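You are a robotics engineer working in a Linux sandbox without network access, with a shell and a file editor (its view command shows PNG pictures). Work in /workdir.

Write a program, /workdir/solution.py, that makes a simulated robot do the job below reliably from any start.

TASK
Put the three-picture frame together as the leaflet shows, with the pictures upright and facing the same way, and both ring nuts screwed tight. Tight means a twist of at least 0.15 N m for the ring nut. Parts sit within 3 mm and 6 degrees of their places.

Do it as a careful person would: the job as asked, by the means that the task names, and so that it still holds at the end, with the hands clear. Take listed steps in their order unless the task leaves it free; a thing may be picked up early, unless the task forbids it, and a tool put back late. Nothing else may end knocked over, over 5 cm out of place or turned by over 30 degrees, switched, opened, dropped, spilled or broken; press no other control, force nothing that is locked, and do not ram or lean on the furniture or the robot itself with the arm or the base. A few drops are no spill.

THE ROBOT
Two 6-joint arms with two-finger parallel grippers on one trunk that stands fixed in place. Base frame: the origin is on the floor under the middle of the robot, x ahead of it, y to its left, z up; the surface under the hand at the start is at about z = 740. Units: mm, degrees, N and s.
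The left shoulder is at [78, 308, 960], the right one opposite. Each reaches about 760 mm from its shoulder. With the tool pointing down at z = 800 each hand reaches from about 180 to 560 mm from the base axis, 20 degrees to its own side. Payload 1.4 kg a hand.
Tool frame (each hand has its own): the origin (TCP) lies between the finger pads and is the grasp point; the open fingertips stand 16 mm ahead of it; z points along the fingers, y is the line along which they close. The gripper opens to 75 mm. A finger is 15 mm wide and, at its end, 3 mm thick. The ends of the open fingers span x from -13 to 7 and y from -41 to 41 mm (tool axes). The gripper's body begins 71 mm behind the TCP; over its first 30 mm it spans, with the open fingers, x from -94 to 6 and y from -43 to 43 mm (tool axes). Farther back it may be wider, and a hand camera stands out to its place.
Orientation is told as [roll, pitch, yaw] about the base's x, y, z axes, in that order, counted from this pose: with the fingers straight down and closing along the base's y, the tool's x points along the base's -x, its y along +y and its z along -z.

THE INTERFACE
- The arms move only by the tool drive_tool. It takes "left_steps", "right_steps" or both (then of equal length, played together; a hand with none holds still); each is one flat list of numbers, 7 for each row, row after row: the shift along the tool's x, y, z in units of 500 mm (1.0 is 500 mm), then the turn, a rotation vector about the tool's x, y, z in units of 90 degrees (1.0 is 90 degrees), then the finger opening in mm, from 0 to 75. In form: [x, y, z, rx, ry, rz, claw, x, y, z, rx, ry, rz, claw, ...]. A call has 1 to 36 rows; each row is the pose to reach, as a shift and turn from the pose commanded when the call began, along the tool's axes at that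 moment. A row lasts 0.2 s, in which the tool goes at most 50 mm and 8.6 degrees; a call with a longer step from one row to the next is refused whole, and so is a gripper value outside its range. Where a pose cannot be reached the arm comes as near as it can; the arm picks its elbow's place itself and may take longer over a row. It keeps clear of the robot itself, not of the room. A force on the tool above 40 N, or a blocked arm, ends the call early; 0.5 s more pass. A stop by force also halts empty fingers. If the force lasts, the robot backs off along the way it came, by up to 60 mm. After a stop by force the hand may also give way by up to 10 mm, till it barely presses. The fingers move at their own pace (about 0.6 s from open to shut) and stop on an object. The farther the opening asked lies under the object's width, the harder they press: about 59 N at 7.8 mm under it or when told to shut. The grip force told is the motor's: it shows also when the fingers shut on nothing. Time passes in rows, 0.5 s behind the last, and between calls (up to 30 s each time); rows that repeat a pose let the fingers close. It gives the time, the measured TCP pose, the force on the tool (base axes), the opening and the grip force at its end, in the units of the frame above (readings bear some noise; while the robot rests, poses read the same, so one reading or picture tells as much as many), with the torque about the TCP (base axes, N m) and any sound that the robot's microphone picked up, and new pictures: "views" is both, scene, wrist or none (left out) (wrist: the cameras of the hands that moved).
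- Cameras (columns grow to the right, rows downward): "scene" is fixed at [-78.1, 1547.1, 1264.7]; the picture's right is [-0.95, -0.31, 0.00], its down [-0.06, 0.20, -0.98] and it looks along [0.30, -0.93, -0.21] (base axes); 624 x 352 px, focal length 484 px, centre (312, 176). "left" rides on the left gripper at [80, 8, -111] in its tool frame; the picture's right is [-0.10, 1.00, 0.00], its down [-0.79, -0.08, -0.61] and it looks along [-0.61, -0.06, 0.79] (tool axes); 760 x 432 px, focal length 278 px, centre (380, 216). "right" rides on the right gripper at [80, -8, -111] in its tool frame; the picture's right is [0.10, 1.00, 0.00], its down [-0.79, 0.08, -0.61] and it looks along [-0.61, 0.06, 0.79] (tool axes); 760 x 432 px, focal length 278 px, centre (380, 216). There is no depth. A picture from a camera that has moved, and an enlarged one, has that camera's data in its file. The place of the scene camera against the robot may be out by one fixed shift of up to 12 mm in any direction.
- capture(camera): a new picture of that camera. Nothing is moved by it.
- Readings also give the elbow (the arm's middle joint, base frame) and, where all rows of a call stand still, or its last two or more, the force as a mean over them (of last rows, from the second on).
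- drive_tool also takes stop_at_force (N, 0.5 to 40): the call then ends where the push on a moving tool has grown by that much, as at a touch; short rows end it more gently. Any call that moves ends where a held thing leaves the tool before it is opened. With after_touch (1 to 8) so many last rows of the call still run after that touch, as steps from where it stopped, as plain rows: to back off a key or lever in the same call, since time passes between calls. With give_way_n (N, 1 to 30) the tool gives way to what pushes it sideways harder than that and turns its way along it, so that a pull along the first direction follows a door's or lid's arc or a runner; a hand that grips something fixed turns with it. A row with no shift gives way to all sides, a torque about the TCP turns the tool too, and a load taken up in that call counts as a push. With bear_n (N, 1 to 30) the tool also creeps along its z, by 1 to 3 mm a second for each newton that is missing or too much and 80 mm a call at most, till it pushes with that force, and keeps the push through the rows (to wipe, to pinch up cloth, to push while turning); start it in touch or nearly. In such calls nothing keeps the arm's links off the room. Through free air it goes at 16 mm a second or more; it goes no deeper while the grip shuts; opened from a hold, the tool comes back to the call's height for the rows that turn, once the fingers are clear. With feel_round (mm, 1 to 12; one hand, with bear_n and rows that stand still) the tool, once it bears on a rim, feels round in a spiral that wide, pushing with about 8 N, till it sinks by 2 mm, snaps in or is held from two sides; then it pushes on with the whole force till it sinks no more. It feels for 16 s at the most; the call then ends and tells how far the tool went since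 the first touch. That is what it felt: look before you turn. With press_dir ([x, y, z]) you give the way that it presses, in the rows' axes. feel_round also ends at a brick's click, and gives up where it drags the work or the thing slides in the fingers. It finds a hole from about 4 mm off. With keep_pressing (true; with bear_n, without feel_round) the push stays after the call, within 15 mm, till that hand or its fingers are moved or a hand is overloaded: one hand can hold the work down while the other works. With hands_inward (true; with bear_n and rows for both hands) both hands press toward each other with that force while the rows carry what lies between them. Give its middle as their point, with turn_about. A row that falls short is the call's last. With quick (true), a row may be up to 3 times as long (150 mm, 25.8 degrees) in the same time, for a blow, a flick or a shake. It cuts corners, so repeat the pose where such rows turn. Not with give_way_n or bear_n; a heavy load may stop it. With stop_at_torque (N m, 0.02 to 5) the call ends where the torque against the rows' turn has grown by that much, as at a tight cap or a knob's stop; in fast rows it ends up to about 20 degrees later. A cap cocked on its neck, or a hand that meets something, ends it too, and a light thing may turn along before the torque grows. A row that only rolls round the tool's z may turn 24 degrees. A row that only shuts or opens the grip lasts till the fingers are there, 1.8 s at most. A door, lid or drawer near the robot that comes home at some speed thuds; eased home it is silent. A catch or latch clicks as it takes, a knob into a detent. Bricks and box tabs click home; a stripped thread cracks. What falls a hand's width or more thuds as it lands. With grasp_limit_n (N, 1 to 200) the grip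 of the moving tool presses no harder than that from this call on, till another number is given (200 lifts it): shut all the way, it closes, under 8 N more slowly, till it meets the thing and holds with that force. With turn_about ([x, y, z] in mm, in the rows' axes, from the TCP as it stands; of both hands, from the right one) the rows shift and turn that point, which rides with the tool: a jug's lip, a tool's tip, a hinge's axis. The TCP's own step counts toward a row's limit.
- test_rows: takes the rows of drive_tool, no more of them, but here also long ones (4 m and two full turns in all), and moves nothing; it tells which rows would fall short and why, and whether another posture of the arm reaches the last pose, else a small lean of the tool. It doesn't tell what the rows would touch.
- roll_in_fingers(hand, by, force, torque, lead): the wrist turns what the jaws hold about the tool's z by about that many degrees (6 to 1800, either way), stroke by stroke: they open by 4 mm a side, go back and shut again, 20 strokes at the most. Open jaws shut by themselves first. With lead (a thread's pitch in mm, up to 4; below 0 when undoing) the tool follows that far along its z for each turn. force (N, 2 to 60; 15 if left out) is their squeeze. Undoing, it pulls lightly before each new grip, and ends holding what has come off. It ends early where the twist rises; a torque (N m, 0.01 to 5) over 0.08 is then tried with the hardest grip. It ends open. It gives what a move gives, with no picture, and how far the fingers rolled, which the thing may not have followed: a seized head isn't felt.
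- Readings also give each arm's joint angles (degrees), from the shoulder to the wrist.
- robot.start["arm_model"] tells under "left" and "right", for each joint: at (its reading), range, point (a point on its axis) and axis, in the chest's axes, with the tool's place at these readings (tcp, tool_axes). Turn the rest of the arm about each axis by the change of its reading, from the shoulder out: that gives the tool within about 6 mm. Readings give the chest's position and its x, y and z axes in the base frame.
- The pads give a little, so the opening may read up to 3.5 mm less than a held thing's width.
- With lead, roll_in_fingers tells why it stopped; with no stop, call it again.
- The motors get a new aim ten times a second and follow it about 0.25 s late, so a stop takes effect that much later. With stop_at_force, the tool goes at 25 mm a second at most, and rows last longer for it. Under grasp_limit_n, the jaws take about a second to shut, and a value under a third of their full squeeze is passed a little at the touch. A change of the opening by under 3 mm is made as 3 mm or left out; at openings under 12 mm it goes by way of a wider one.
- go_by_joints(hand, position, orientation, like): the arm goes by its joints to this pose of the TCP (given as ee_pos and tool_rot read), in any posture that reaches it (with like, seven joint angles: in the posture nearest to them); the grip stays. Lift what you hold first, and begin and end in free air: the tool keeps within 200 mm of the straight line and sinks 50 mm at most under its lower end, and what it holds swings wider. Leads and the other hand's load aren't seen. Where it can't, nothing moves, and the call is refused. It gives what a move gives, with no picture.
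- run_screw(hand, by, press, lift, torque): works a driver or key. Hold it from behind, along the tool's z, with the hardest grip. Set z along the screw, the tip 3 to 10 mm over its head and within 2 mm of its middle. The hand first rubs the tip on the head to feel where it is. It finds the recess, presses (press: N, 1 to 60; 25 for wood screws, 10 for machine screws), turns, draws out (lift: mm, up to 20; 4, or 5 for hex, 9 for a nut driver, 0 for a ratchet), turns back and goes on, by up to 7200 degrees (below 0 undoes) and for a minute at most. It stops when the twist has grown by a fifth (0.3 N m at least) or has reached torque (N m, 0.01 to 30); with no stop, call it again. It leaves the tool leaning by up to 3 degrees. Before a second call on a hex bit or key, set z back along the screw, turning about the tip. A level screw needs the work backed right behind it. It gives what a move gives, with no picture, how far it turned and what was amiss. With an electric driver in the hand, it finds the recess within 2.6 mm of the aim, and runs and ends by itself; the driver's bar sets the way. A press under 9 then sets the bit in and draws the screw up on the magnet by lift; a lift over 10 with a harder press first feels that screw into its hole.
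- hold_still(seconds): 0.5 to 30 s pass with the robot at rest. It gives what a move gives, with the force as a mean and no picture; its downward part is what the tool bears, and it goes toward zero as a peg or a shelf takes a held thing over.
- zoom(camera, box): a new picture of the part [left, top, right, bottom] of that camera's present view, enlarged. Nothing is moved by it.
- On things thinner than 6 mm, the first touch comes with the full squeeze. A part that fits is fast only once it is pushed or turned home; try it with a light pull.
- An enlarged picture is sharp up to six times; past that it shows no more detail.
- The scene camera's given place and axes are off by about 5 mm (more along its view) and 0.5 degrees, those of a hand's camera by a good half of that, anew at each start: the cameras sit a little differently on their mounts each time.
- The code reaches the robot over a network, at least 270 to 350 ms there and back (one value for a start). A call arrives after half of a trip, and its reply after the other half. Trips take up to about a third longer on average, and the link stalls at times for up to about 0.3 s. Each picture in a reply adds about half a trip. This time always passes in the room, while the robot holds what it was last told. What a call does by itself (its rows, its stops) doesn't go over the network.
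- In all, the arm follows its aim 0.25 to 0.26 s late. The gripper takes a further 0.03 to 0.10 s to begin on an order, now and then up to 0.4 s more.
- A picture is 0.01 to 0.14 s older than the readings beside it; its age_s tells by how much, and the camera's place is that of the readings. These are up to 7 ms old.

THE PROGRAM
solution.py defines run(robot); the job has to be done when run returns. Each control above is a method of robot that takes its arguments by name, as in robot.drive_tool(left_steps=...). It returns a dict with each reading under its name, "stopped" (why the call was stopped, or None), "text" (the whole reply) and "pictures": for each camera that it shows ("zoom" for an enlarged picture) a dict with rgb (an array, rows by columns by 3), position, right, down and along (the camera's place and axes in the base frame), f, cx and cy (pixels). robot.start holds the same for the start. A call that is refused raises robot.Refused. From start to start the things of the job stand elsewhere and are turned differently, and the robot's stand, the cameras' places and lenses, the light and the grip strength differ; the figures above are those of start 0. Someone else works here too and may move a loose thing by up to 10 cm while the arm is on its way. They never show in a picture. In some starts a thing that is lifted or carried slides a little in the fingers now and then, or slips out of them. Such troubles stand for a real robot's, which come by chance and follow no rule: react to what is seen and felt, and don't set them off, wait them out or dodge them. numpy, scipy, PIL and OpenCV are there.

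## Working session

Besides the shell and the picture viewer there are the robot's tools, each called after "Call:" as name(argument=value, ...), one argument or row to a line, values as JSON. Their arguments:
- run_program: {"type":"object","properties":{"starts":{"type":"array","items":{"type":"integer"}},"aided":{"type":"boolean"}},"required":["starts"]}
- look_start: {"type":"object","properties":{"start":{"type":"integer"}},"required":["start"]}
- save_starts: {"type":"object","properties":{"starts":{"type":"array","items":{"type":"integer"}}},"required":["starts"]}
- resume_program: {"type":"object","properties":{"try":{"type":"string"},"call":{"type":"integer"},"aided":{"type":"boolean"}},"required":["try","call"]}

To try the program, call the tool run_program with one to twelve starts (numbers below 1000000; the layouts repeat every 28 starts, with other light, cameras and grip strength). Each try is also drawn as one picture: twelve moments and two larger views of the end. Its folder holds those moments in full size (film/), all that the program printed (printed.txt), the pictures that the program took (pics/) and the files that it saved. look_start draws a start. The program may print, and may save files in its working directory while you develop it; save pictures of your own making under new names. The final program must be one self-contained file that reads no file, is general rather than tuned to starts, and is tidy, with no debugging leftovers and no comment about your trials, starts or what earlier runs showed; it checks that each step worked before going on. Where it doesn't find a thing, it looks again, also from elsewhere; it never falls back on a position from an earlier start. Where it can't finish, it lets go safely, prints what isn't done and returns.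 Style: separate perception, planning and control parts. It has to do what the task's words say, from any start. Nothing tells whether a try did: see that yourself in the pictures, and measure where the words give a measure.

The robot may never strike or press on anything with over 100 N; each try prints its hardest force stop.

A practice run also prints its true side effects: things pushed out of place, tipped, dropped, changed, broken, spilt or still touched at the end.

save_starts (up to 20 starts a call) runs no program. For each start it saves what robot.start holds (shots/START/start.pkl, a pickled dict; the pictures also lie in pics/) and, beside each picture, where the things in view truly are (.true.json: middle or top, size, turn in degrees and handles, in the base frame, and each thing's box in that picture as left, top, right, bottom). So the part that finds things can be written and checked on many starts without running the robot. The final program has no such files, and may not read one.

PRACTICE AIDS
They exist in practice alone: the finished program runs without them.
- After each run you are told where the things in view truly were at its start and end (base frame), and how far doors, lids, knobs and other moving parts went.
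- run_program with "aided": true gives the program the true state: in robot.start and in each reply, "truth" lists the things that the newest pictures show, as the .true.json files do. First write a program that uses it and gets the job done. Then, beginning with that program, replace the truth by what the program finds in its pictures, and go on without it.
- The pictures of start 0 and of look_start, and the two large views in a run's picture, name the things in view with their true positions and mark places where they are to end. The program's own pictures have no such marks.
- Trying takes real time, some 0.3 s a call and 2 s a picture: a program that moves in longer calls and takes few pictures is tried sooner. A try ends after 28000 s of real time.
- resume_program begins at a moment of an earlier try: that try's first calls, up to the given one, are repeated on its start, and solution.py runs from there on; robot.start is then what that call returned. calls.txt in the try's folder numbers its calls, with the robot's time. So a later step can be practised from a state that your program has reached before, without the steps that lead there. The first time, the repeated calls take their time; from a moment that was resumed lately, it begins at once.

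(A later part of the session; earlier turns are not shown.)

View /workdir/runs/030_start0/film.png

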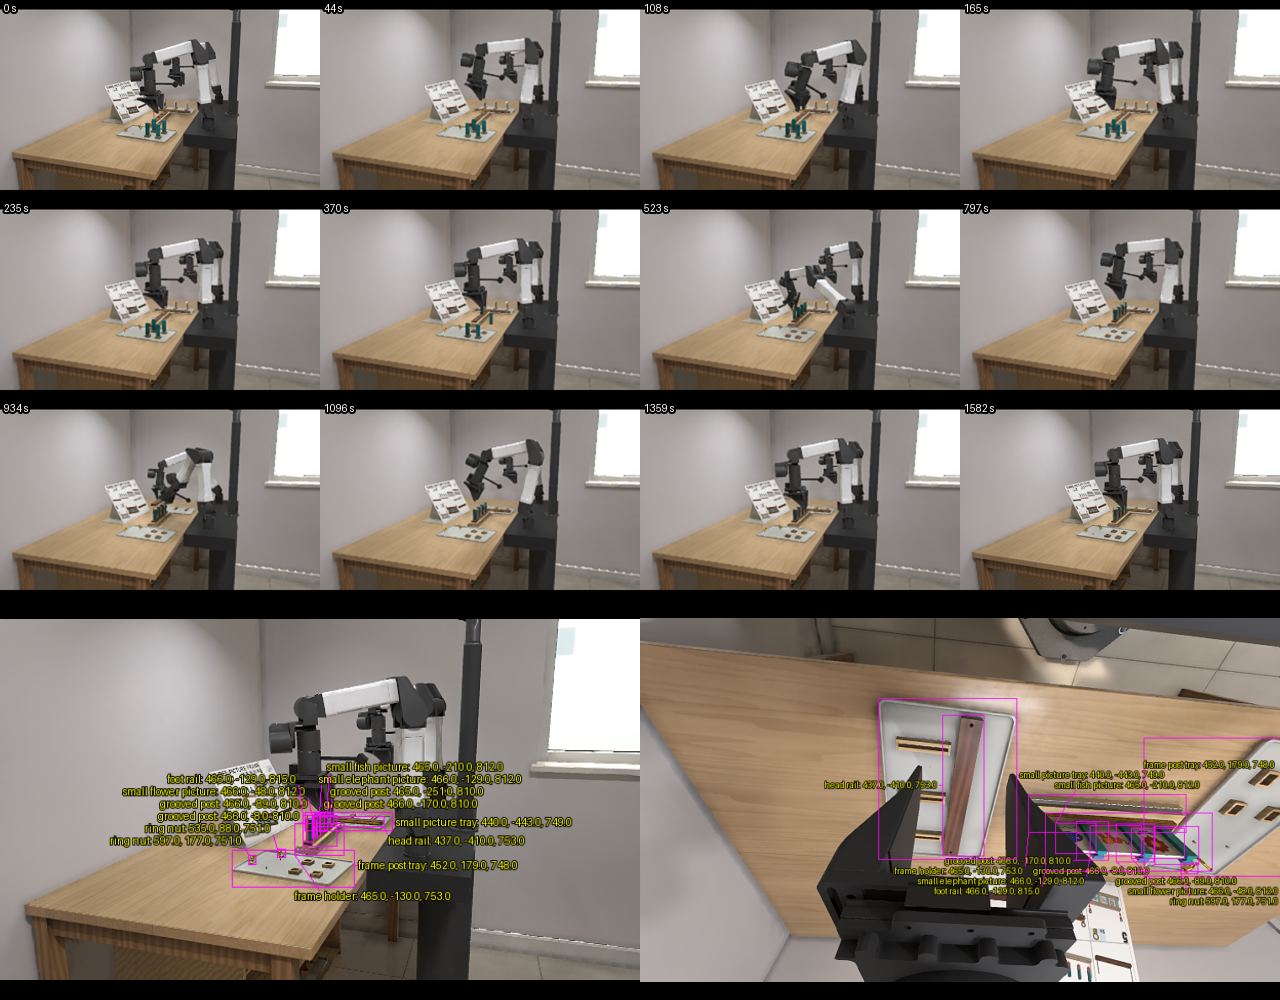

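```bash
cd /workdir; W=170 ./nt 030_start2 | sed -n '/DONE c127/,/TROUBLE c228/p' | grep -v 'trim\|^D' | head -70; grep -n '^R' runs/030_start2/notes.txt | head -3; sed -n '/DONE c127/,/TROUBLE c183/p' runs/030_start2/notes.txt | grep '^  v' | cut -c1-150 | tail -24
```

```text
move post 0.48 right lean 30 20.00 [411.40 -252.85 767.05] True
  near [-0.70 -0.24 -0.94 -0.19 -0.49 -0.45]
take post right miss [-0.41 -0.39 -1.12 -0.03 -0.05 0.21] width 19.00
ROUTE short 2.61
  aim 0 seen [-4.39 -0.71] h 10.9 [-0.42 0.10 -0.38]
  aim 1      [0.03 0.66] h 7.8 [-0.45 0.37 -0.39]
  aim 1 seen [0.52 0.46] h 7.6 [-0.25 0.18 -0.38]
  PECK c143 [-1.15 -0.07 -2.99]
  seen [-2.13 -1.36 9.78 0.17 0.45 -0.56]
  aim 0 seen [-3.88 -1.95] h 9.2 [-0.53 -0.11 -0.12]
  aim 1      [-1.41 -1.56] h 8.5 [-0.57 -0.25 0.03]
  aim 2      [-0.00 -0.05] h 7.6 [-0.60 -0.24 0.24]
  aim 2 seen [0.22 0.34] h 7.5 [-0.60 -0.27 0.10]
  PECK c152 [-1.65 0.03 -3.00]
  seen [-1.68 1.27 9.58 1.64 0.97 0.23]
  aim 0 seen [-4.44 -1.93] h 10.7 [-1.56 -0.44 -0.36]
  aim 1      [0.51 -0.64] h 7.1 [-1.55 -0.23 -0.11]
  aim 1 seen [0.77 -1.08] h 7.2 [-1.82 -0.32 -0.88]
  PECK c161 [-1.27 -1.44 -3.57]
  seen [-2.83 -1.17 9.60 -0.03 0.50 -0.67]
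  aim 0 seen [-4.90 -0.89] h 10.4 [-0.46 -0.22 0.19]
  aim 1      [-1.69 -0.03] h 7.6 [-0.48 -0.02 0.38]
  aim 2      [-0.08 -0.21] h 9.2 [-0.47 -0.31 0.33]
  aim 2 seen [1.12 0.85] h 9.0 [-0.11 -0.39 0.16]
  PECK c170 [-0.94 0.70 -3.60]
  seen [-2.02 1.70 9.11 0.92 0.99 0.54]
  aim 0 seen [-3.90 -3.62] h 10.6 [-0.97 -0.47 -0.66]
  aim 1      [-1.69 -0.06] h 8.3 [-1.05 -0.39 -0.03]
  aim 2      [-0.40 -0.03] h 6.8 [-1.05 -0.24 -0.01]
  aim 2 seen [-0.15 -0.08] h 6.7 [-1.23 -0.36 -0.01]
  PECK c180 [-2.32 -0.38 -3.66]
  seen [0.95 -1.50 9.35 -0.24 0.06 -0.22]
TROUBLE c183 the post does not go into its socket
  aim 0 seen [-4.07 -0.70] h 10.1 [-0.24 -0.24 0.15]
  aim 1      [0.55 0.28] h 7.0 [-0.24 -0.33 0.19]
  aim 1 seen [0.98 0.19] h 6.9 [-0.32 -0.36 0.17]
  PECK c193 [-0.43 -0.07 -2.98]
  seen [-0.01 -0.79 9.53 0.21 0.31 -0.50]
  aim 0 seen [-1.57 0.31] h 10.9 [0.21 -0.48 -0.17]
  aim 1      [-0.32 0.39] h 7.9 [0.21 -0.16 -0.11]
  aim 1 seen [-0.29 0.37] h 7.7 [0.08 -0.15 -0.07]
  PECK c201 [-1.37 0.14 -3.13]
  seen [0.17 -1.00 9.60 0.02 0.11 -0.14]
  aim 0 seen [-1.24 -0.06] h 9.7 [-0.25 -0.55 -0.05]
  PECK c207 [-2.49 -0.06 -2.85]
  seen [-3.43 -1.08 9.75 0.33 0.67 -0.75]
  aim 0 seen [-3.29 -0.19] h 10.4 [-0.15 -0.35 -0.01]
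  aim 1      [-1.40 -0.04] h 7.6 [-0.16 0.02 0.03]
  aim 2      [0.10 -0.12] h 8.2 [-0.15 -0.22 -0.01]
  aim 2 seen [0.10 -0.15] h 8.2 [-0.27 -0.23 -0.04]
  PECK c216 [-1.82 -0.24 -2.77]
  seen [-1.93 1.42 9.60 1.57 1.01 1.14]
  aim 0 seen [-2.64 -3.09] h 10.0 [-1.90 -0.55 -0.30]
  aim 1      [-0.92 -0.81] h 7.1 [-1.96 -0.25 0.14]
  aim 1 seen [-0.71 -1.05] h 7.0 [-1.87 -0.38 -0.11]
  PECK c225 [-2.37 -1.32 -2.79]
  seen [6.54 -1.69 9.72 0.10 -1.15 -0.19]
TROUBLE c228 the post does not go into its socket
86:R foot rail [-2.05 -0.14 -8.50] yaw -0 tilt 0/0  
87:R leaflet [4.10 -0.75 -0.94] yaw 0 tilt 2/0  
88:R post [-2.07 1.54 -0.36] yaw -1 tilt 0/0  
  v135 r foot rail z1.7 sup 0.90 36  [-0.48 -0.46 0.18 0.06 -0.00 0.16] sd [0.40 0.50 0.80 0.30 0.10 0.10] 0.0s
  v136 r post z1.7 sup 0.69 65  [0.12 0.09 -0.06 -0.07 -0.07 -0.24] sd [0.20 0.70 0.40 0.60 0.10 0.40] 0.3s
  v137 r foot rail z1.8 sup 0.95 48  [0.17 -0.76 -0.75 -0.05 -0.11 0.03] sd [1.30 1.30 1.30 0.30 0.30 0.30] 0.4s
  v138 r post z1.8 sup 0.54 54 LOST [-0.35 0.55 -0.11 0.01 0.50 0.05] sd [0.20 0.70 0.40 0.60 0.10 0.40] 0.2s
  v139 r post z1.5 sup 0.63 53  [-0.70 2.54 0.04 1.81 0.56 1.67] sd [1.30 10.70 4.00 8.00 1.00 1.10] 0.4s
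  v140 r foot rail z1.7 sup 0.90 46  [0.08 0.38 1.03 0.00 0.06 -0.14] sd [0.80 0.80 1.00 0.30 0.20 0.20] 0.4s
  v141 r post z1.7 sup 0.68 65  [0.45 -2.10 -0.31 -1.54 -0.49 -0.75] sd [0.30 1.40 0.50 1.10 0.20 0.80] 0.2s
  v142 r foot rail z1.7 sup 0.90 36  [-0.37 -0.06 0.35 0.03 0.05 0.18] sd [0.40 0.50 0.80 0.30 0.10 0.10] 0.0s
  v143 r post z1.7 sup 0.70 65  [0.33 -0.42 0.36 -0.30 -0.13 -1.48] sd [0.20 0.80 0.50 0.70 0.20 0.60] 0.3s
  v144 r foot rail z1.8 sup 0.96 48  [0.08 -0.22 -0.64 -0.02 -0.13 0.11] sd [1.30 1.30 1.30 0.30 0.30 0.30] 0.4s
  v145 r post z1.8 sup 0.72 64  [-0.18 1.37 -0.11 0.46 -0.11 -0.05] sd [0.20 0.70 0.40 0.60 0.10 0.50] 0.0s
  v146 r foot rail z1.7 sup 0.94 40  [1.63 0.63 1.32 0.15 -0.10 -0.03] sd [0.80 0.90 1.00 0.30 0.20 0.20] 0.4s
  v147 r post z1.7 sup 0.71 64  [0.16 -0.70 -0.16 -0.37 -0.08 -0.35] sd [0.20 0.90 0.40 0.70 0.10 0.40] 0.0s
  v148 r foot rail z1.7 sup 0.95 39  [-1.39 -1.06 0.23 -0.05 0.11 0.02] sd [0.40 0.50 0.80 0.30 0.10 0.20] 0.0s
  v149 r post z1.7 sup 0.71 66  [0.15 0.17 0.11 0.49 0.01 -0.43] sd [0.20 0.70 0.40 0.60 0.10 0.40] 0.0s
  v150 r foot rail z1.8 sup 0.95 49  [0.15 -0.31 -0.91 0.04 0.03 -0.06] sd [1.30 1.30 1.30 0.30 0.30 0.30] 0.4s
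  v151 r post z1.8 sup 0.50 54 LOST [-0.18 0.39 0.07 -0.07 0.07 -0.15] sd [0.20 0.70 0.40 0.60 0.10 0.40] 0.2s
  v152 r post z1.6 sup 0.60 50  [-0.92 1.94 -0.12 0.72 0.70 2.25] sd [1.30 10.70 4.00 8.00 1.00 1.10] 0.5s
  v153 r foot rail z1.7 sup 0.92 44  [0.19 0.43 0.72 0.01 0.07 -0.16] sd [0.80 0.80 1.00 0.30 0.20 0.20] 0.4s
  v154 r post z1.7 sup 0.67 65  [0.60 -1.83 -0.06 -0.70 -0.54 -1.10] sd [0.30 1.40 0.60 1.20 0.20 0.80] 0.2s
  v155 r foot rail z1.7 sup 0.93 39  [-0.28 -0.49 0.58 -0.08 -0.03 0.12] sd [0.40 0.50 0.80 0.30 0.10 0.10] 0.0s
  v156 r post z1.7 sup 0.69 65  [0.18 -0.34 0.29 -0.26 -0.22 0.15] sd [0.20 0.80 0.50 0.70 0.20 0.70] 0.3s
  v157 r foot rail z1.8 sup 0.97 47  [0.34 -0.20 -0.84 -0.04 -0.07 -0.05] sd [1.30 1.30 1.30 0.30 0.30 0.30] 0.4s
  v158 r post z1.8 sup 0.60 57  [-0.02 0.24 0.12 0.17 -0.01 0.27] sd [0.20 0.80 0.40 0.70 0.10 0.60] 0.2s
```

```bash
cd /workdir; cat src/off.py; sed -n '/DONE c205/,/TROUBLE c237/p' runs/030_start13/notes.txt | cut -c1-170 | head -50
```

```text
import sys,pickle,glob
exec(''.join(open(f).read() for f in sorted(glob.glob('/workdir/src/p[0-9]*.py'))))
np.set_printoptions(precision=2,suppress=True,linewidth=200)
def load(d):
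    V=pickle.load(open(d+'/views.pkl','rb'))
    for i,v in enumerate(V): v['i']=i; v['run']=d
    return V
def shot_of(v): return Shot(dict(rgb=cv2.imdecode(v['jpg'],1)[...,::-1],f=v['f'],cx=v['cx'],cy=v['cy']))
def shape_of(v):
    if v['name']=='fingers': return finger_shape(v['opening'])
    return next(k for k in globals().values() if isinstance(k,Kind) and k.name==v['name']).shape
def draw(shot,shape,seen,bl,img=None,col=(0,255,0)):
    if img is None: img=np.ascontiguousarray(shot.rgb).copy()
    for e in shot.project(apply(seen,visible_pieces(shape,seen,shot,bl,8)[0])):
        cv2.line(img,tuple(np.rint(e[0]*16).astype(int)),tuple(np.rint(e.mean(0)*16).astype(int)),col,1,cv2.LINE_AA,4)
    return img
def tile(ims,cols,name='view/a.png',scale=1):
    h=max(i.shape[0] for i in ims); w=max(i.shape[1] for i in ims)
    m=np.zeros((h*((len(ims)+cols-1)//cols),w*cols,3),np.uint8)
    for k,i in enumerate(ims): m[k//cols*h:k//cols*h+i.shape[0],k%cols*w:k%cols*w+i.shape[1]]=i
    cv2.imwrite(name,cv2.resize(m,None,fx=scale,fy=scale,interpolation=cv2.INTER_AREA)[...,::-1])
def picture(V,i,expected=False,plain=False):
    v=V[i]; sh=shot_of(v); img=np.ascontiguousarray(sh.rgb).copy()
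    for u in V:
        if u['call']==v['call'] and not plain:
            if expected: draw(sh,shape_of(u),u['expected'],u['blockers'],img,(255,0,255))
            draw(sh,shape_of(u),u['seen'],u['blockers'],img,(0,255,0) if u['found'] else (255,0,0))
    img=np.ascontiguousarray(img[::-1,::-1]); cv2.putText(img,'v%d'%i,(4,18),0,.6,(255,0,255),2); return img
def bundle(make,G,free,views,rounds=3,give=1.0,tight=0.3):
    G=dict(G); nf=len(free)
    for it in range(rounds):
        H=np.zeros((nf,nf)); b=np.zeros(nf); tot=[]; sup=[]
        for v in views:
            sh=make(G,v); shs=[make({**G,k:G[k]+1e-3},v) for k in free]
            shot=v.setdefault('shot',None) or shot_of(v); v['shot']=shot; S=v.get('spread',np.eye(6)*25)
            f=refine(sh,v['seen'],shot,v['blockers'],S,v.get('prior',v['seen']),(give,0.5)); v['seen']=seen=f.seen; sup.append(f.support); v['support']=f.support
            pc,ti=visible_pieces(sh,seen,shot,v['blockers'])
            if len(pc)<8: continue
            ends=shot.project(apply(seen,pc)); n=outward(ends); per=shot.f/apply(seen,pc.mean(1))[:,2]
            wh,st=edge_candidates(shot,ends,ti,int(np.clip(2*np.median(per),3,30))); noise=np.hypot(.35,.08*per)
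            w=st*np.exp(-.5*(wh/((5 if it<rounds-2 else 3)*noise[:,None]))**2); k=w.argmax(1); i=np.arange(len(k)); r=wh[i,k]; w=w[i,k]/noise**2
            J=np.zeros((len(r),nf+6)); J[:,-6:]=pixel_jacobian(shot,seen,pc.mean(1),n)
            for j,s2 in enumerate(shs):
                p2,_=visible_pieces(s2,seen,shot,v['blockers'])
                if len(p2)==len(pc): J[:,j]=np.clip(((shot.project(apply(seen,p2)).mean(1)-ends.mean(1))*n).sum(1)/1e-3,-30,30)
            tot.append(np.sqrt((w*r*r/per**2).sum()/w.sum()))
            A=J.T@(w[:,None]*J); c=J.T@(w*r); Si=np.linalg.inv(S); K=np.linalg.inv(A[-6:,-6:]+Si); c6=c[-6:]+Si@offset(seen,v.get('prior',seen))
            H+=A[:-6,:-6]-A[:-6,-6:]@K@A[-6:,:-6]; b+=c[:-6]-A[:-6,-6:]@K@c6
        H+=np.eye(nf)*tight; x=np.linalg.solve(H,b); sd=np.sqrt(np.diag(np.linalg.inv(H)))
        for j,k in enumerate(free): G[k]+=x[j]
        if it in(0,rounds-1): print('rms mm %.3f sup %.3f'%(np.mean(tot),np.mean(sup)),' '.join('%s=%.2f(%.2f)'%(k,G[k],sd[j]) for j,k in enumerate(free)))
    return G
if __name__=='__main__' and sys.argv[0].endswith('off.py'):
    a=sys.argv[1:]; flags=[x for x in a if x[0]=='-']; a=[x for x in a if x[0]!='-']; V=load(a[0]); ids=[int(x) for x in a[1:]]
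    tile([picture(V,i,'-e' in flags,'-p' in flags) for i in ids],1 if len(ids)==1 else 2 if len(ids)<=4 else 3,scale=1 if len(ids)==1 else 0.9 if len(ids)<=4 else 0.62)
DONE c205 t413 post 3
move post 0.50 left lean 30 20.00 [463.70 50.37 767.26] True
  v122 l post z2.4 sup 0.90 56  [-1.78 -1.11 -0.82 0.38 0.30 -0.26] sd [1.60 1.90 1.50 0.40 0.50 0.50] 0.3s
  v123 l post z2.4 sup 0.93 64  [0.05 0.14 0.31 0.08 -0.00 0.01] sd [0.60 0.90 0.60 0.30 0.20 0.40] 0.0s
  near [2.16 -0.50 0.10 -0.08 0.03 -0.02]
take post left miss [-1.75 0.04 0.50 -0.20 -0.00 -0.02] width 18.70
  v124 l post z2.1 sup 0.90 69  [0.39 1.47 1.58 1.03 -0.51 0.24] sd [0.60 2.20 1.10 1.60 0.40 0.40] 0.4s
ROUTE short 6.81
  v125 l foot rail z1.0 sup 0.84 38  [0.62 1.96 -0.80 0.10 -0.29 -0.17] sd [1.50 1.50 1.30 0.30 0.40 0.30] 0.2s
  v126 l foot rail z1.7 sup 0.90 48  [-0.13 0.14 -1.03 -0.16 0.23 0.23] sd [0.60 0.70 1.10 0.30 0.20 0.20] 0.4s
  v127 l post z1.7 sup 0.61 65  [-0.10 -0.04 -0.11 0.16 0.03 0.04] sd [0.20 0.70 0.40 0.60 0.20 0.40] 0.2s
  aim 0 seen [-5.46 2.73] h 6.9 [0.20 0.60 0.01]
      trim [0.00 0.63 -1.40 0.00 0.00 0.00] [-0.00 -0.07 -0.21 -0.25 -0.01 0.03]
  aim 1      [1.66 -1.29] h 9.6 [-0.43 -0.49 0.07]
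      trim [0.00 0.00 0.46 0.00 0.00 0.00] [0.00 0.05 0.18 -0.11 -0.00 -0.01]
  aim 2      [-0.24 -0.22] h 6.2 [-0.15 0.01 0.05]
  v128 l foot rail z1.7 sup 0.89 48  [0.54 0.59 0.81 -0.28 0.09 0.19] sd [0.40 0.60 0.90 0.30 0.10 0.10] 0.0s
  v129 l post z1.7 sup 0.55 66 LOST [-0.16 0.03 0.02 -0.01 0.15 -0.32] sd [0.20 0.70 0.40 0.60 0.10 0.40] 0.3s
  v130 l post z1.5 sup 0.49 60 LOST [-0.32 -0.99 -1.02 -0.21 0.36 -0.23] sd [1.30 10.50 4.00 8.00 1.00 1.10] 0.5s
TROUBLE c223 the post is not seen in the fingers
  v131 l post z2.1 sup 0.83 69  [-0.19 -0.33 -0.33 0.49 0.12 0.40] sd [1.30 10.50 4.00 8.00 1.00 1.10] 0.5s
  v132 l foot rail z1.0 sup 0.78 41  [0.86 1.78 1.72 -0.10 -0.15 -0.15] sd [1.10 1.10 1.20 0.30 0.30 0.20] 0.3s
  v133 l foot rail z1.7 sup 0.92 44  [-0.59 0.53 -0.52 -0.32 0.22 0.08] sd [0.60 0.60 0.90 0.30 0.20 0.20] 0.0s
  v134 l post z1.7 sup 0.55 64  [-0.07 0.13 0.07 -0.13 0.15 -0.25] sd [0.20 0.70 0.40 0.70 0.20 0.60] 0.3s
  aim 0 seen [-2.60 1.26] h 12.4 [-0.06 -0.24 -0.07]
      trim [0.00 0.93 -0.68 0.00 0.00 0.00] [-0.00 0.08 -0.22 -0.13 0.01 -0.05]
  aim 1      [1.46 -0.86] h 8.4 [-0.06 -0.30 -0.10]
      trim [0.00 -0.17 0.39 0.00 0.00 0.00] [-0.00 -0.19 0.18 -0.12 0.03 0.01]
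  aim 2      [-0.09 0.17] h 8.7 [0.01 -0.22 -0.09]
  v135 l foot rail z1.7 sup 0.92 39  [-0.11 0.35 0.17 -0.07 0.07 0.06] sd [0.40 0.50 0.80 0.30 0.10 0.10] 0.0s
  v136 l post z1.7 sup 0.62 65  [-0.07 0.35 0.38 -0.48 0.11 -0.10] sd [0.20 0.70 0.40 0.70 0.20 0.50] 0.3s
  aim 2 seen [-0.02 0.07] h 8.9 [-0.15 -0.21 -0.16]
  PECK c234 [-0.74 0.60 -3.40]
  v137 l foot rail z1.9 sup 0.86 52  [0.38 0.44 -0.39 0.02 -0.23 -0.12] sd [1.40 1.30 1.40 0.30 0.40 0.30] 0.4s
  v138 l post z1.9 sup 0.44 54 LOST [0.04 0.74 0.12 0.22 0.05 0.11] sd [0.20 0.70 0.40 0.60 0.10 0.50] 0.2s
  v139 l post z1.5 sup 0.45 51 LOST [0.11 0.67 0.28 -0.21 0.13 0.87] sd [1.30 10.50 4.00 8.00 1.00 1.10] 0.5s
TROUBLE c237 the post is not seen in the fingers
```

```bash
cd /workdir; python3 src/off.py runs/030_start13 127 129 138 124; cp view/a.png view/b.png; python3 src/off.py runs/030_start2 143 145 149 151
```

```text
(no output)
```

View /workdir/view/b.png

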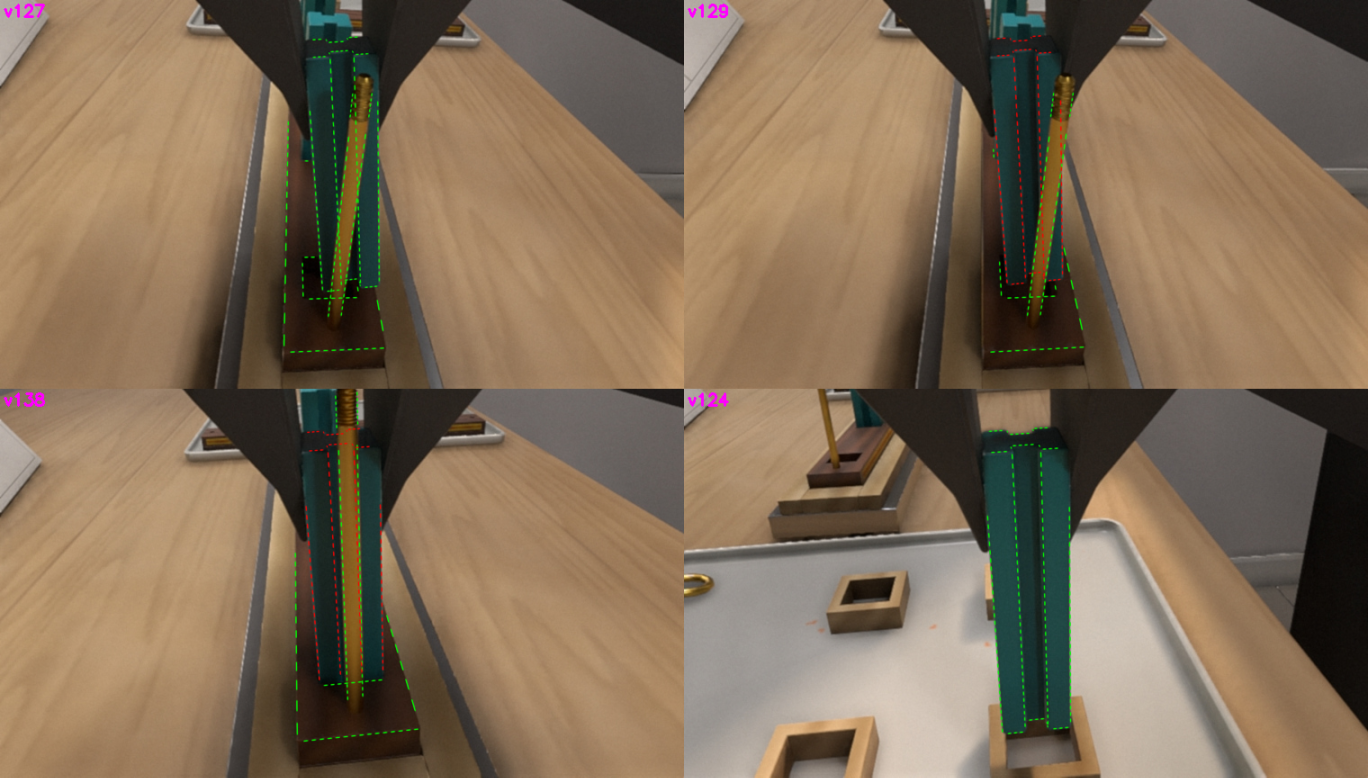

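View /workdir/view/a.png

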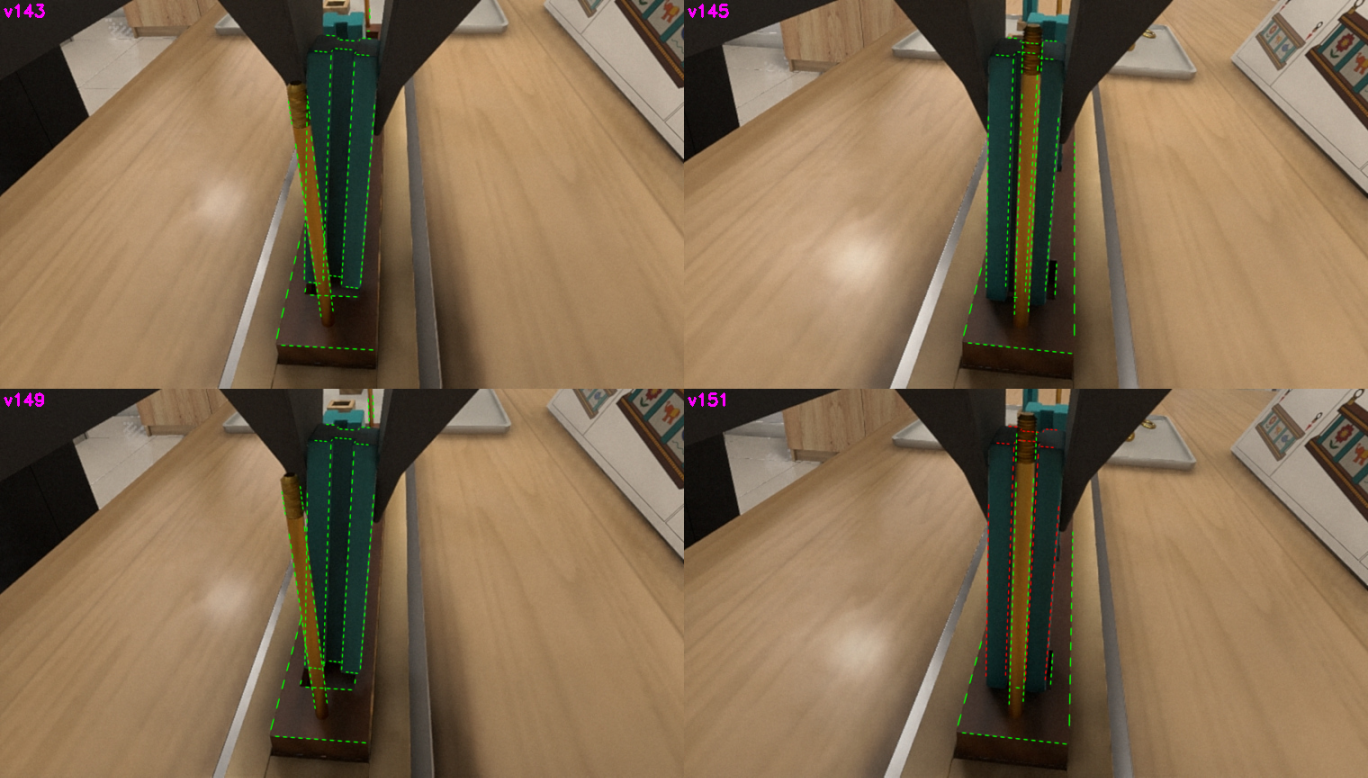

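```bash
cd /workdir; for s in 0 2 4 17; do echo "== $s"; grep -A0 'move head\|take head\|  ends\|PECK.*\] \[.*\]$\|TROUBLE.*head\|DONE.*head' runs/030_start$s/notes.txt | sed -n '/move head/,$p' | awk '/PECK/{p=$0; next} /ends/{print p " ->" $0; p=""; next} {print}' | cut -c1-150; done
```

```text
== 0
move head rail 0.17 right lean 20 34.00 [455.23 -137.21 846.71] True
--
take head rail right miss [0.85 -0.66 -2.44 -0.16 -0.00 -0.36] width 33.60
--
--
  PECK c404 [0.62 1.34 -2.09] [0.83 1.35 -0.20] ->  ends [1.33 0.76 96.33] [1.71 0.76 95.21]
--
--
  PECK c413 [1.20 1.07 -1.19] [0.76 1.07 -0.16] ->  ends [0.48 0.83 95.95] [1.18 0.83 95.11]
--
--
  PECK c431 [-0.28 0.32 -1.65] [1.25 0.33 -0.66] ->  ends [1.62 0.12 95.32] [0.28 0.12 95.32]
--
--
  PECK c447 [-0.82 0.85 -2.21] [0.88 0.86 -0.83] ->  ends [1.25 0.64 95.42] [-0.14 0.64 95.13]
--
--
  PECK c462 [-0.40 0.70 -2.02] [-0.51 0.71 -1.20] ->  ends [-0.37 0.68 95.59] [0.02 0.68 95.19]
--
--
  PECK c475 [-0.27 0.05 -1.26] [-0.78 0.06 -0.25] ->  ends [-0.48 -0.02 95.44] [0.18 -0.02 95.12]
TROUBLE c479 the head rail does not go onto the rods
--
move head rail 0.18 right lean 20 34.00 [456.67 -138.52 846.91] True
--
TROUBLE c511 the head rail is not where it was
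--
TROUBLE c567 no head rail is to be seen
--
move head rail 0.19 right lean 20 34.00 [456.79 -138.02 846.53] True
--
take head rail right miss [-0.69 -0.42 -4.25 0.17 -0.12 -0.37] width 33.60
--
--
  PECK c639 [-1.97 -0.39 -5.65] [-0.96 -0.30 1.34] ->  ends [-0.89 -0.22 97.51] [-1.31 -0.30 90.70]
--
--
  PECK c652 [-1.92 -0.56 -6.67] [-0.46 -0.48 -0.15] ->  ends [0.51 0.19 95.68] [-0.96 0.13 90.20]
--
--
  PECK c667 [0.43 1.54 -5.85] [1.31 1.58 -0.87] ->  ends [1.12 1.49 95.08] [0.23 1.44 90.06]
--
--
  PECK c683 [-1.21 -0.64 -6.39] [-0.97 -0.59 -1.07] ->  ends [-0.93 -0.65 94.92] [-1.18 -0.70 89.56]
--
--
  PECK c692 [-2.00 -0.88 -7.15] [-1.61 -0.84 -1.99] ->  ends [-1.39 -0.92 94.01] [-1.83 -0.97 88.81]
--
--
  PECK c717 [-2.97 -0.79 -7.29] [-1.82 -0.64 1.90] ->  ends [-1.48 -0.72 97.90] [-2.72 -0.87 88.69]
TROUBLE c721 the head rail does not go onto the rods
== 2
move head rail 0.17 right lean 10 34.00 [403.52 -133.82 847.01] True
--
take head rail right miss [0.53 -0.38 0.18 -0.19 0.07 0.04] width 33.40
--
--
  PECK c825 [0.76 0.26 -1.69] [0.94 0.26 -0.82] ->  ends [1.01 0.14 96.41] [1.69 0.14 95.25]
--
--
  PECK c834 [1.11 0.05 -3.16] [0.56 0.08 0.72] ->  ends [-0.07 -0.90 95.69] [1.60 -0.91 94.00]
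--
--
  PECK c853 [1.75 -0.12 -1.26] [1.13 -0.12 -1.14] ->  ends [1.36 0.06 96.01] [1.88 0.05 94.53]
--
--
  PECK c868 [0.30 0.09 -3.19] [1.23 0.11 0.35] ->  ends [1.40 0.03 95.90] [0.93 0.03 94.13]
--
--
  PECK c881 [-0.43 0.32 -2.53] [0.14 0.33 -0.03] ->  ends [0.15 0.10 95.82] [-0.07 0.10 94.11]
--
--
  PECK c894 [0.66 0.35 -2.21] [1.10 0.36 0.03] ->  ends [0.85 0.40 96.02] [0.89 0.40 94.03]
TROUBLE c898 the head rail does not go onto the rods
--
--
  PECK c921 [-0.12 0.18 -2.82] [0.00 0.19 -0.24] ->  ends [-0.01 0.14 95.75] [0.30 0.13 93.75]
--
--
  PECK c930 [-0.61 -0.08 -2.46] [-0.36 -0.07 -0.05] ->  ends [-0.82 -0.24 95.81] [-0.50 -0.25 93.70]
--
--
  PECK c943 [0.01 0.77 -3.16] [0.45 0.79 -0.07] ->  ends [0.01 0.72 95.68] [0.19 0.72 93.52]
--
--
  PECK c967 [1.07 -0.77 -2.20] [1.40 -0.77 -1.51] ->  ends [1.32 -0.68 95.52] [1.35 -0.69 93.41]
--
--
  PECK c981 [-0.12 0.50 -3.16] [1.52 0.52 -0.11] ->  ends [1.03 0.23 95.54] [0.05 0.22 93.26]
--
--
  PECK c990 [-1.59 -0.56 -2.71] [-0.18 -0.54 0.11] ->  ends [-0.55 -0.34 95.63] [-1.45 -0.35 93.23]
TROUBLE c994 the head rail does not go onto the rods
--
move head rail 0.17 right lean 20 34.00 [401.41 -134.58 847.42] True
--
take head rail right miss [-1.09 -0.63 -1.21 -0.09 -0.46 0.20] width 33.40
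--
--
  PECK c1057 [0.29 0.58 -2.43] [1.21 0.59 -0.15] ->  ends [1.57 0.47 96.13] [1.17 0.45 93.65]
--
--
  PECK c1074 [-0.88 0.13 -3.97] [-0.36 0.15 -0.14] ->  ends [-0.50 -0.13 96.10] [-0.15 -0.14 93.36]
--
--
  PECK c1087 [-1.30 -0.95 -12.03] [-1.43 -0.89 -6.06] ->  ends [-1.35 -1.24 89.66] [0.13 -1.31 83.35]
--
 ->  ends [0.16 -1.43 71.07] [1.65 -1.45 67.44]
--
 ->  ends [-0.02 -1.66 71.06] [1.99 -1.69 67.08]
DONE c1100 t2100 the head rail
== 4
move head rail 0.68 right lean 20 34.00 [509.88 -135.94 847.32] True
--
take head rail right miss [-0.51 -1.76 -1.26 0.16 -0.07 0.25] width 33.70
--
--
  PECK c336 [-1.20 -0.60 -9.58] [-0.93 -0.57 -5.77] ->  ends [-0.54 -0.19 88.94] [-0.28 -0.23 84.76]
--
 ->  ends [-0.04 0.65 67.48] [0.15 0.65 67.47]
--
 ->  ends [1.24 0.02 68.68] [-5.32 -0.08 72.04]
DONE c349 t674 the head rail
== 17
move head rail 0.95 right lean 20 34.00 [469.05 -17.80 846.87] True
--
take head rail right miss [1.18 -1.41 -1.41 0.04 0.33 -0.24] width 33.50
--
--
  PECK c380 [-2.07 1.23 -1.57] [0.43 1.52 10.92] ->  ends [0.15 1.89 107.53] [-1.09 1.63 95.59]
--
--
  PECK c400 [-1.10 2.50 -1.41] [1.02 2.59 5.41] ->  ends [0.85 2.56 101.54] [-0.34 2.49 95.38]
--
--
  PECK c420 [-1.59 1.71 -2.22] [0.24 1.80 4.79] ->  ends [0.10 2.38 100.53] [-1.12 2.32 95.03]
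--
--
  PECK c437 [0.15 1.44 -1.95] [1.58 1.48 2.56] ->  ends [1.21 1.86 98.14] [0.38 1.84 95.05]
--
--
  PECK c459 [1.20 -0.35 -9.38] [1.79 -0.20 -0.37] ->  ends [1.91 -0.01 96.13] [1.80 -0.20 85.91]
--
--
  PECK c475 [-0.44 0.70 -1.65] [2.25 0.77 4.06] ->  ends [2.23 1.29 99.72] [-0.14 1.24 94.86]
TROUBLE c479 the head rail does not go onto the rods
--
--
  PECK c502 [0.04 -0.57 -6.86] [0.37 -0.56 -4.81] ->  ends [0.33 -0.32 90.87] [1.08 -0.33 88.49]
--
 ->  ends [0.48 -0.33 71.24] [1.76 -0.33 70.93]
--
 ->  ends [0.26 -0.31 71.16] [2.00 -0.32 70.06]
DONE c515 t927 the head rail
```

```bash
cd /workdir; sed -n '/PECK c881/,/PECK c894/p' runs/030_start2/notes.txt | cut -c1-150 | head -12; sed -n '/PECK c475/,/TROUBLE c479/p' runs/030_start0/notes.txt | cut -c1-150 | head -12;  sed -n '/PECK c921/,/PECK c930/p' runs/030_start2/notes.txt | cut -c1-150 | head -12
```

```text
  PECK c881 [-0.43 0.32 -2.53] [0.14 0.33 -0.03]
  v796 l foot rail z2.1 sup 0.86 63  [-0.01 0.19 0.11 0.08 0.16 0.05] sd [0.40 0.60 0.30 0.10 0.20 0.10] 0.0s
  v797 l head rail z2.1 sup 0.84 44  [-0.32 0.25 0.31 -0.17 -0.01 -0.09] sd [0.90 0.90 0.80 0.20 0.20 0.20] 0.4s
  v798 l foot rail z6.0 sup 0.00 0 LOST [0.00 0.00 0.00 0.00 0.00 0.00] sd [0.20 0.30 0.30 0.10 0.20 0.10] 0.0s
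  v799 l head rail z6.0 sup 0.71 40  [-0.02 0.03 -0.05 -0.08 -0.02 0.02] sd [0.40 0.60 0.20 0.10 0.20 0.10] 0.0s
  v800 l foot rail z3.4 sup 0.98 15  [-0.04 0.11 0.06 0.03 -0.08 0.01] sd [0.20 0.30 0.30 0.10 0.20 0.10] 0.0s
  v801 l head rail z3.4 sup 0.81 34  [-0.10 0.13 -0.01 0.02 0.09 -0.01] sd [0.40 0.50 0.20 0.10 0.20 0.10] 0.0s
  ends [0.15 0.10 95.82] [-0.07 0.10 94.11]
  v802 l foot rail z1.9 sup 0.81 70  [-0.19 0.04 0.12 -0.00 0.01 -0.01] sd [0.20 0.30 0.30 0.10 0.20 0.10] 0.0s
  v803 l head rail z1.9 sup 0.82 52  [0.22 0.28 0.00 -0.03 -0.08 -0.09] sd [0.50 0.60 0.40 0.10 0.20 0.10] 0.0s
  v804 l foot rail z6.0 sup 0.84 4 LOST [-0.02 -0.05 0.00 -0.00 -0.06 -0.06] sd [0.20 0.30 0.30 0.10 0.10 0.10] 0.0s
  v805 l head rail z6.0 sup 0.78 37  [-0.01 0.18 -0.10 -0.05 -0.04 -0.04] sd [0.40 0.50 0.10 0.10 0.20 0.10] 0.0s
  PECK c475 [-0.27 0.05 -1.26] [-0.78 0.06 -0.25]
  v430 l foot rail z1.4 sup 0.88 52  [-0.17 0.08 0.06 0.09 0.13 0.01] sd [0.50 0.50 0.30 0.10 0.30 0.10] 0.0s
  v431 l head rail z1.4 sup 0.90 54  [-0.13 -0.11 0.14 -0.21 -0.34 0.03] sd [1.00 1.10 0.80 0.20 0.20 0.30] 0.4s
  v432 l foot rail z6.0 sup 0.00 0 LOST [0.34 0.03 -0.14 0.02 -0.35 0.08] sd [0.40 0.20 0.20 0.10 0.30 0.10] 0.1s
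  v433 l head rail z6.0 sup 0.80 48  [-0.41 0.60 -0.16 -0.02 0.26 0.01] sd [0.80 1.00 0.20 0.10 0.20 0.30] 0.0s
  v434 l foot rail z4.4 sup 0.93 14  [-0.08 -0.02 0.06 -0.02 -0.04 0.06] sd [0.40 0.20 0.20 0.10 0.30 0.10] 0.0s
  v435 l head rail z4.4 sup 0.70 10  [-0.18 0.14 -0.09 0.05 0.09 -0.02] sd [0.70 0.80 0.20 0.10 0.20 0.30] 0.3s
  ends [-0.48 -0.02 95.44] [0.18 -0.02 95.12]
TROUBLE c479 the head rail does not go onto the rods
  PECK c921 [-0.12 0.18 -2.82] [0.00 0.19 -0.24]
  v847 l foot rail z2.1 sup 0.82 66  [-0.21 0.11 0.13 0.02 0.15 0.03] sd [0.50 0.60 0.40 0.10 0.20 0.10] 0.0s
  v848 l head rail z2.1 sup 0.83 48  [-0.10 -0.00 0.39 -0.12 -0.12 -0.08] sd [0.90 0.90 0.80 0.20 0.20 0.20] 0.4s
  v849 l foot rail z6.0 sup 0.00 0 LOST [0.00 0.00 0.00 0.00 0.00 0.00] sd [0.30 0.40 0.30 0.10 0.20 0.10] 0.0s
  v850 l head rail z6.0 sup 0.77 48  [-0.05 0.09 -0.06 -0.06 0.12 -0.01] sd [0.40 0.50 0.20 0.10 0.20 0.10] 0.0s
  v851 l foot rail z3.3 sup 0.98 15  [-0.07 0.13 0.10 0.02 -0.04 0.02] sd [0.30 0.40 0.30 0.10 0.20 0.10] 0.0s
  v852 l head rail z3.3 sup 0.80 34  [-0.06 0.01 -0.06 0.01 0.11 0.00] sd [0.40 0.50 0.20 0.10 0.20 0.10] 0.0s
  ends [-0.01 0.14 95.75] [0.30 0.13 93.75]
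  v853 l foot rail z1.9 sup 0.79 65  [-0.07 0.15 0.05 0.06 0.01 0.01] sd [0.30 0.40 0.40 0.10 0.20 0.10] 0.0s
  v854 l head rail z1.9 sup 0.80 38  [-0.13 -0.08 -0.02 -0.19 -0.20 -0.03] sd [0.50 0.60 0.50 0.10 0.20 0.10] 0.4s
  v855 l foot rail z6.0 sup 0.83 4 LOST [-0.00 -0.05 -0.02 -0.00 -0.03 -0.03] sd [0.20 0.30 0.30 0.10 0.10 0.10] 0.0s
  v856 l head rail z6.0 sup 0.77 37  [-0.08 0.20 -0.26 -0.10 0.02 0.01] sd [0.40 0.60 0.20 0.10 0.20 0.10] 0.0s
```

```bash
cd /workdir; python3 src/off.py runs/030_start2 847 849 851 855; cp view/a.png view/b.png; python3 src/off.py runs/030_start0 430 432 434
```

```text
(no output)
```

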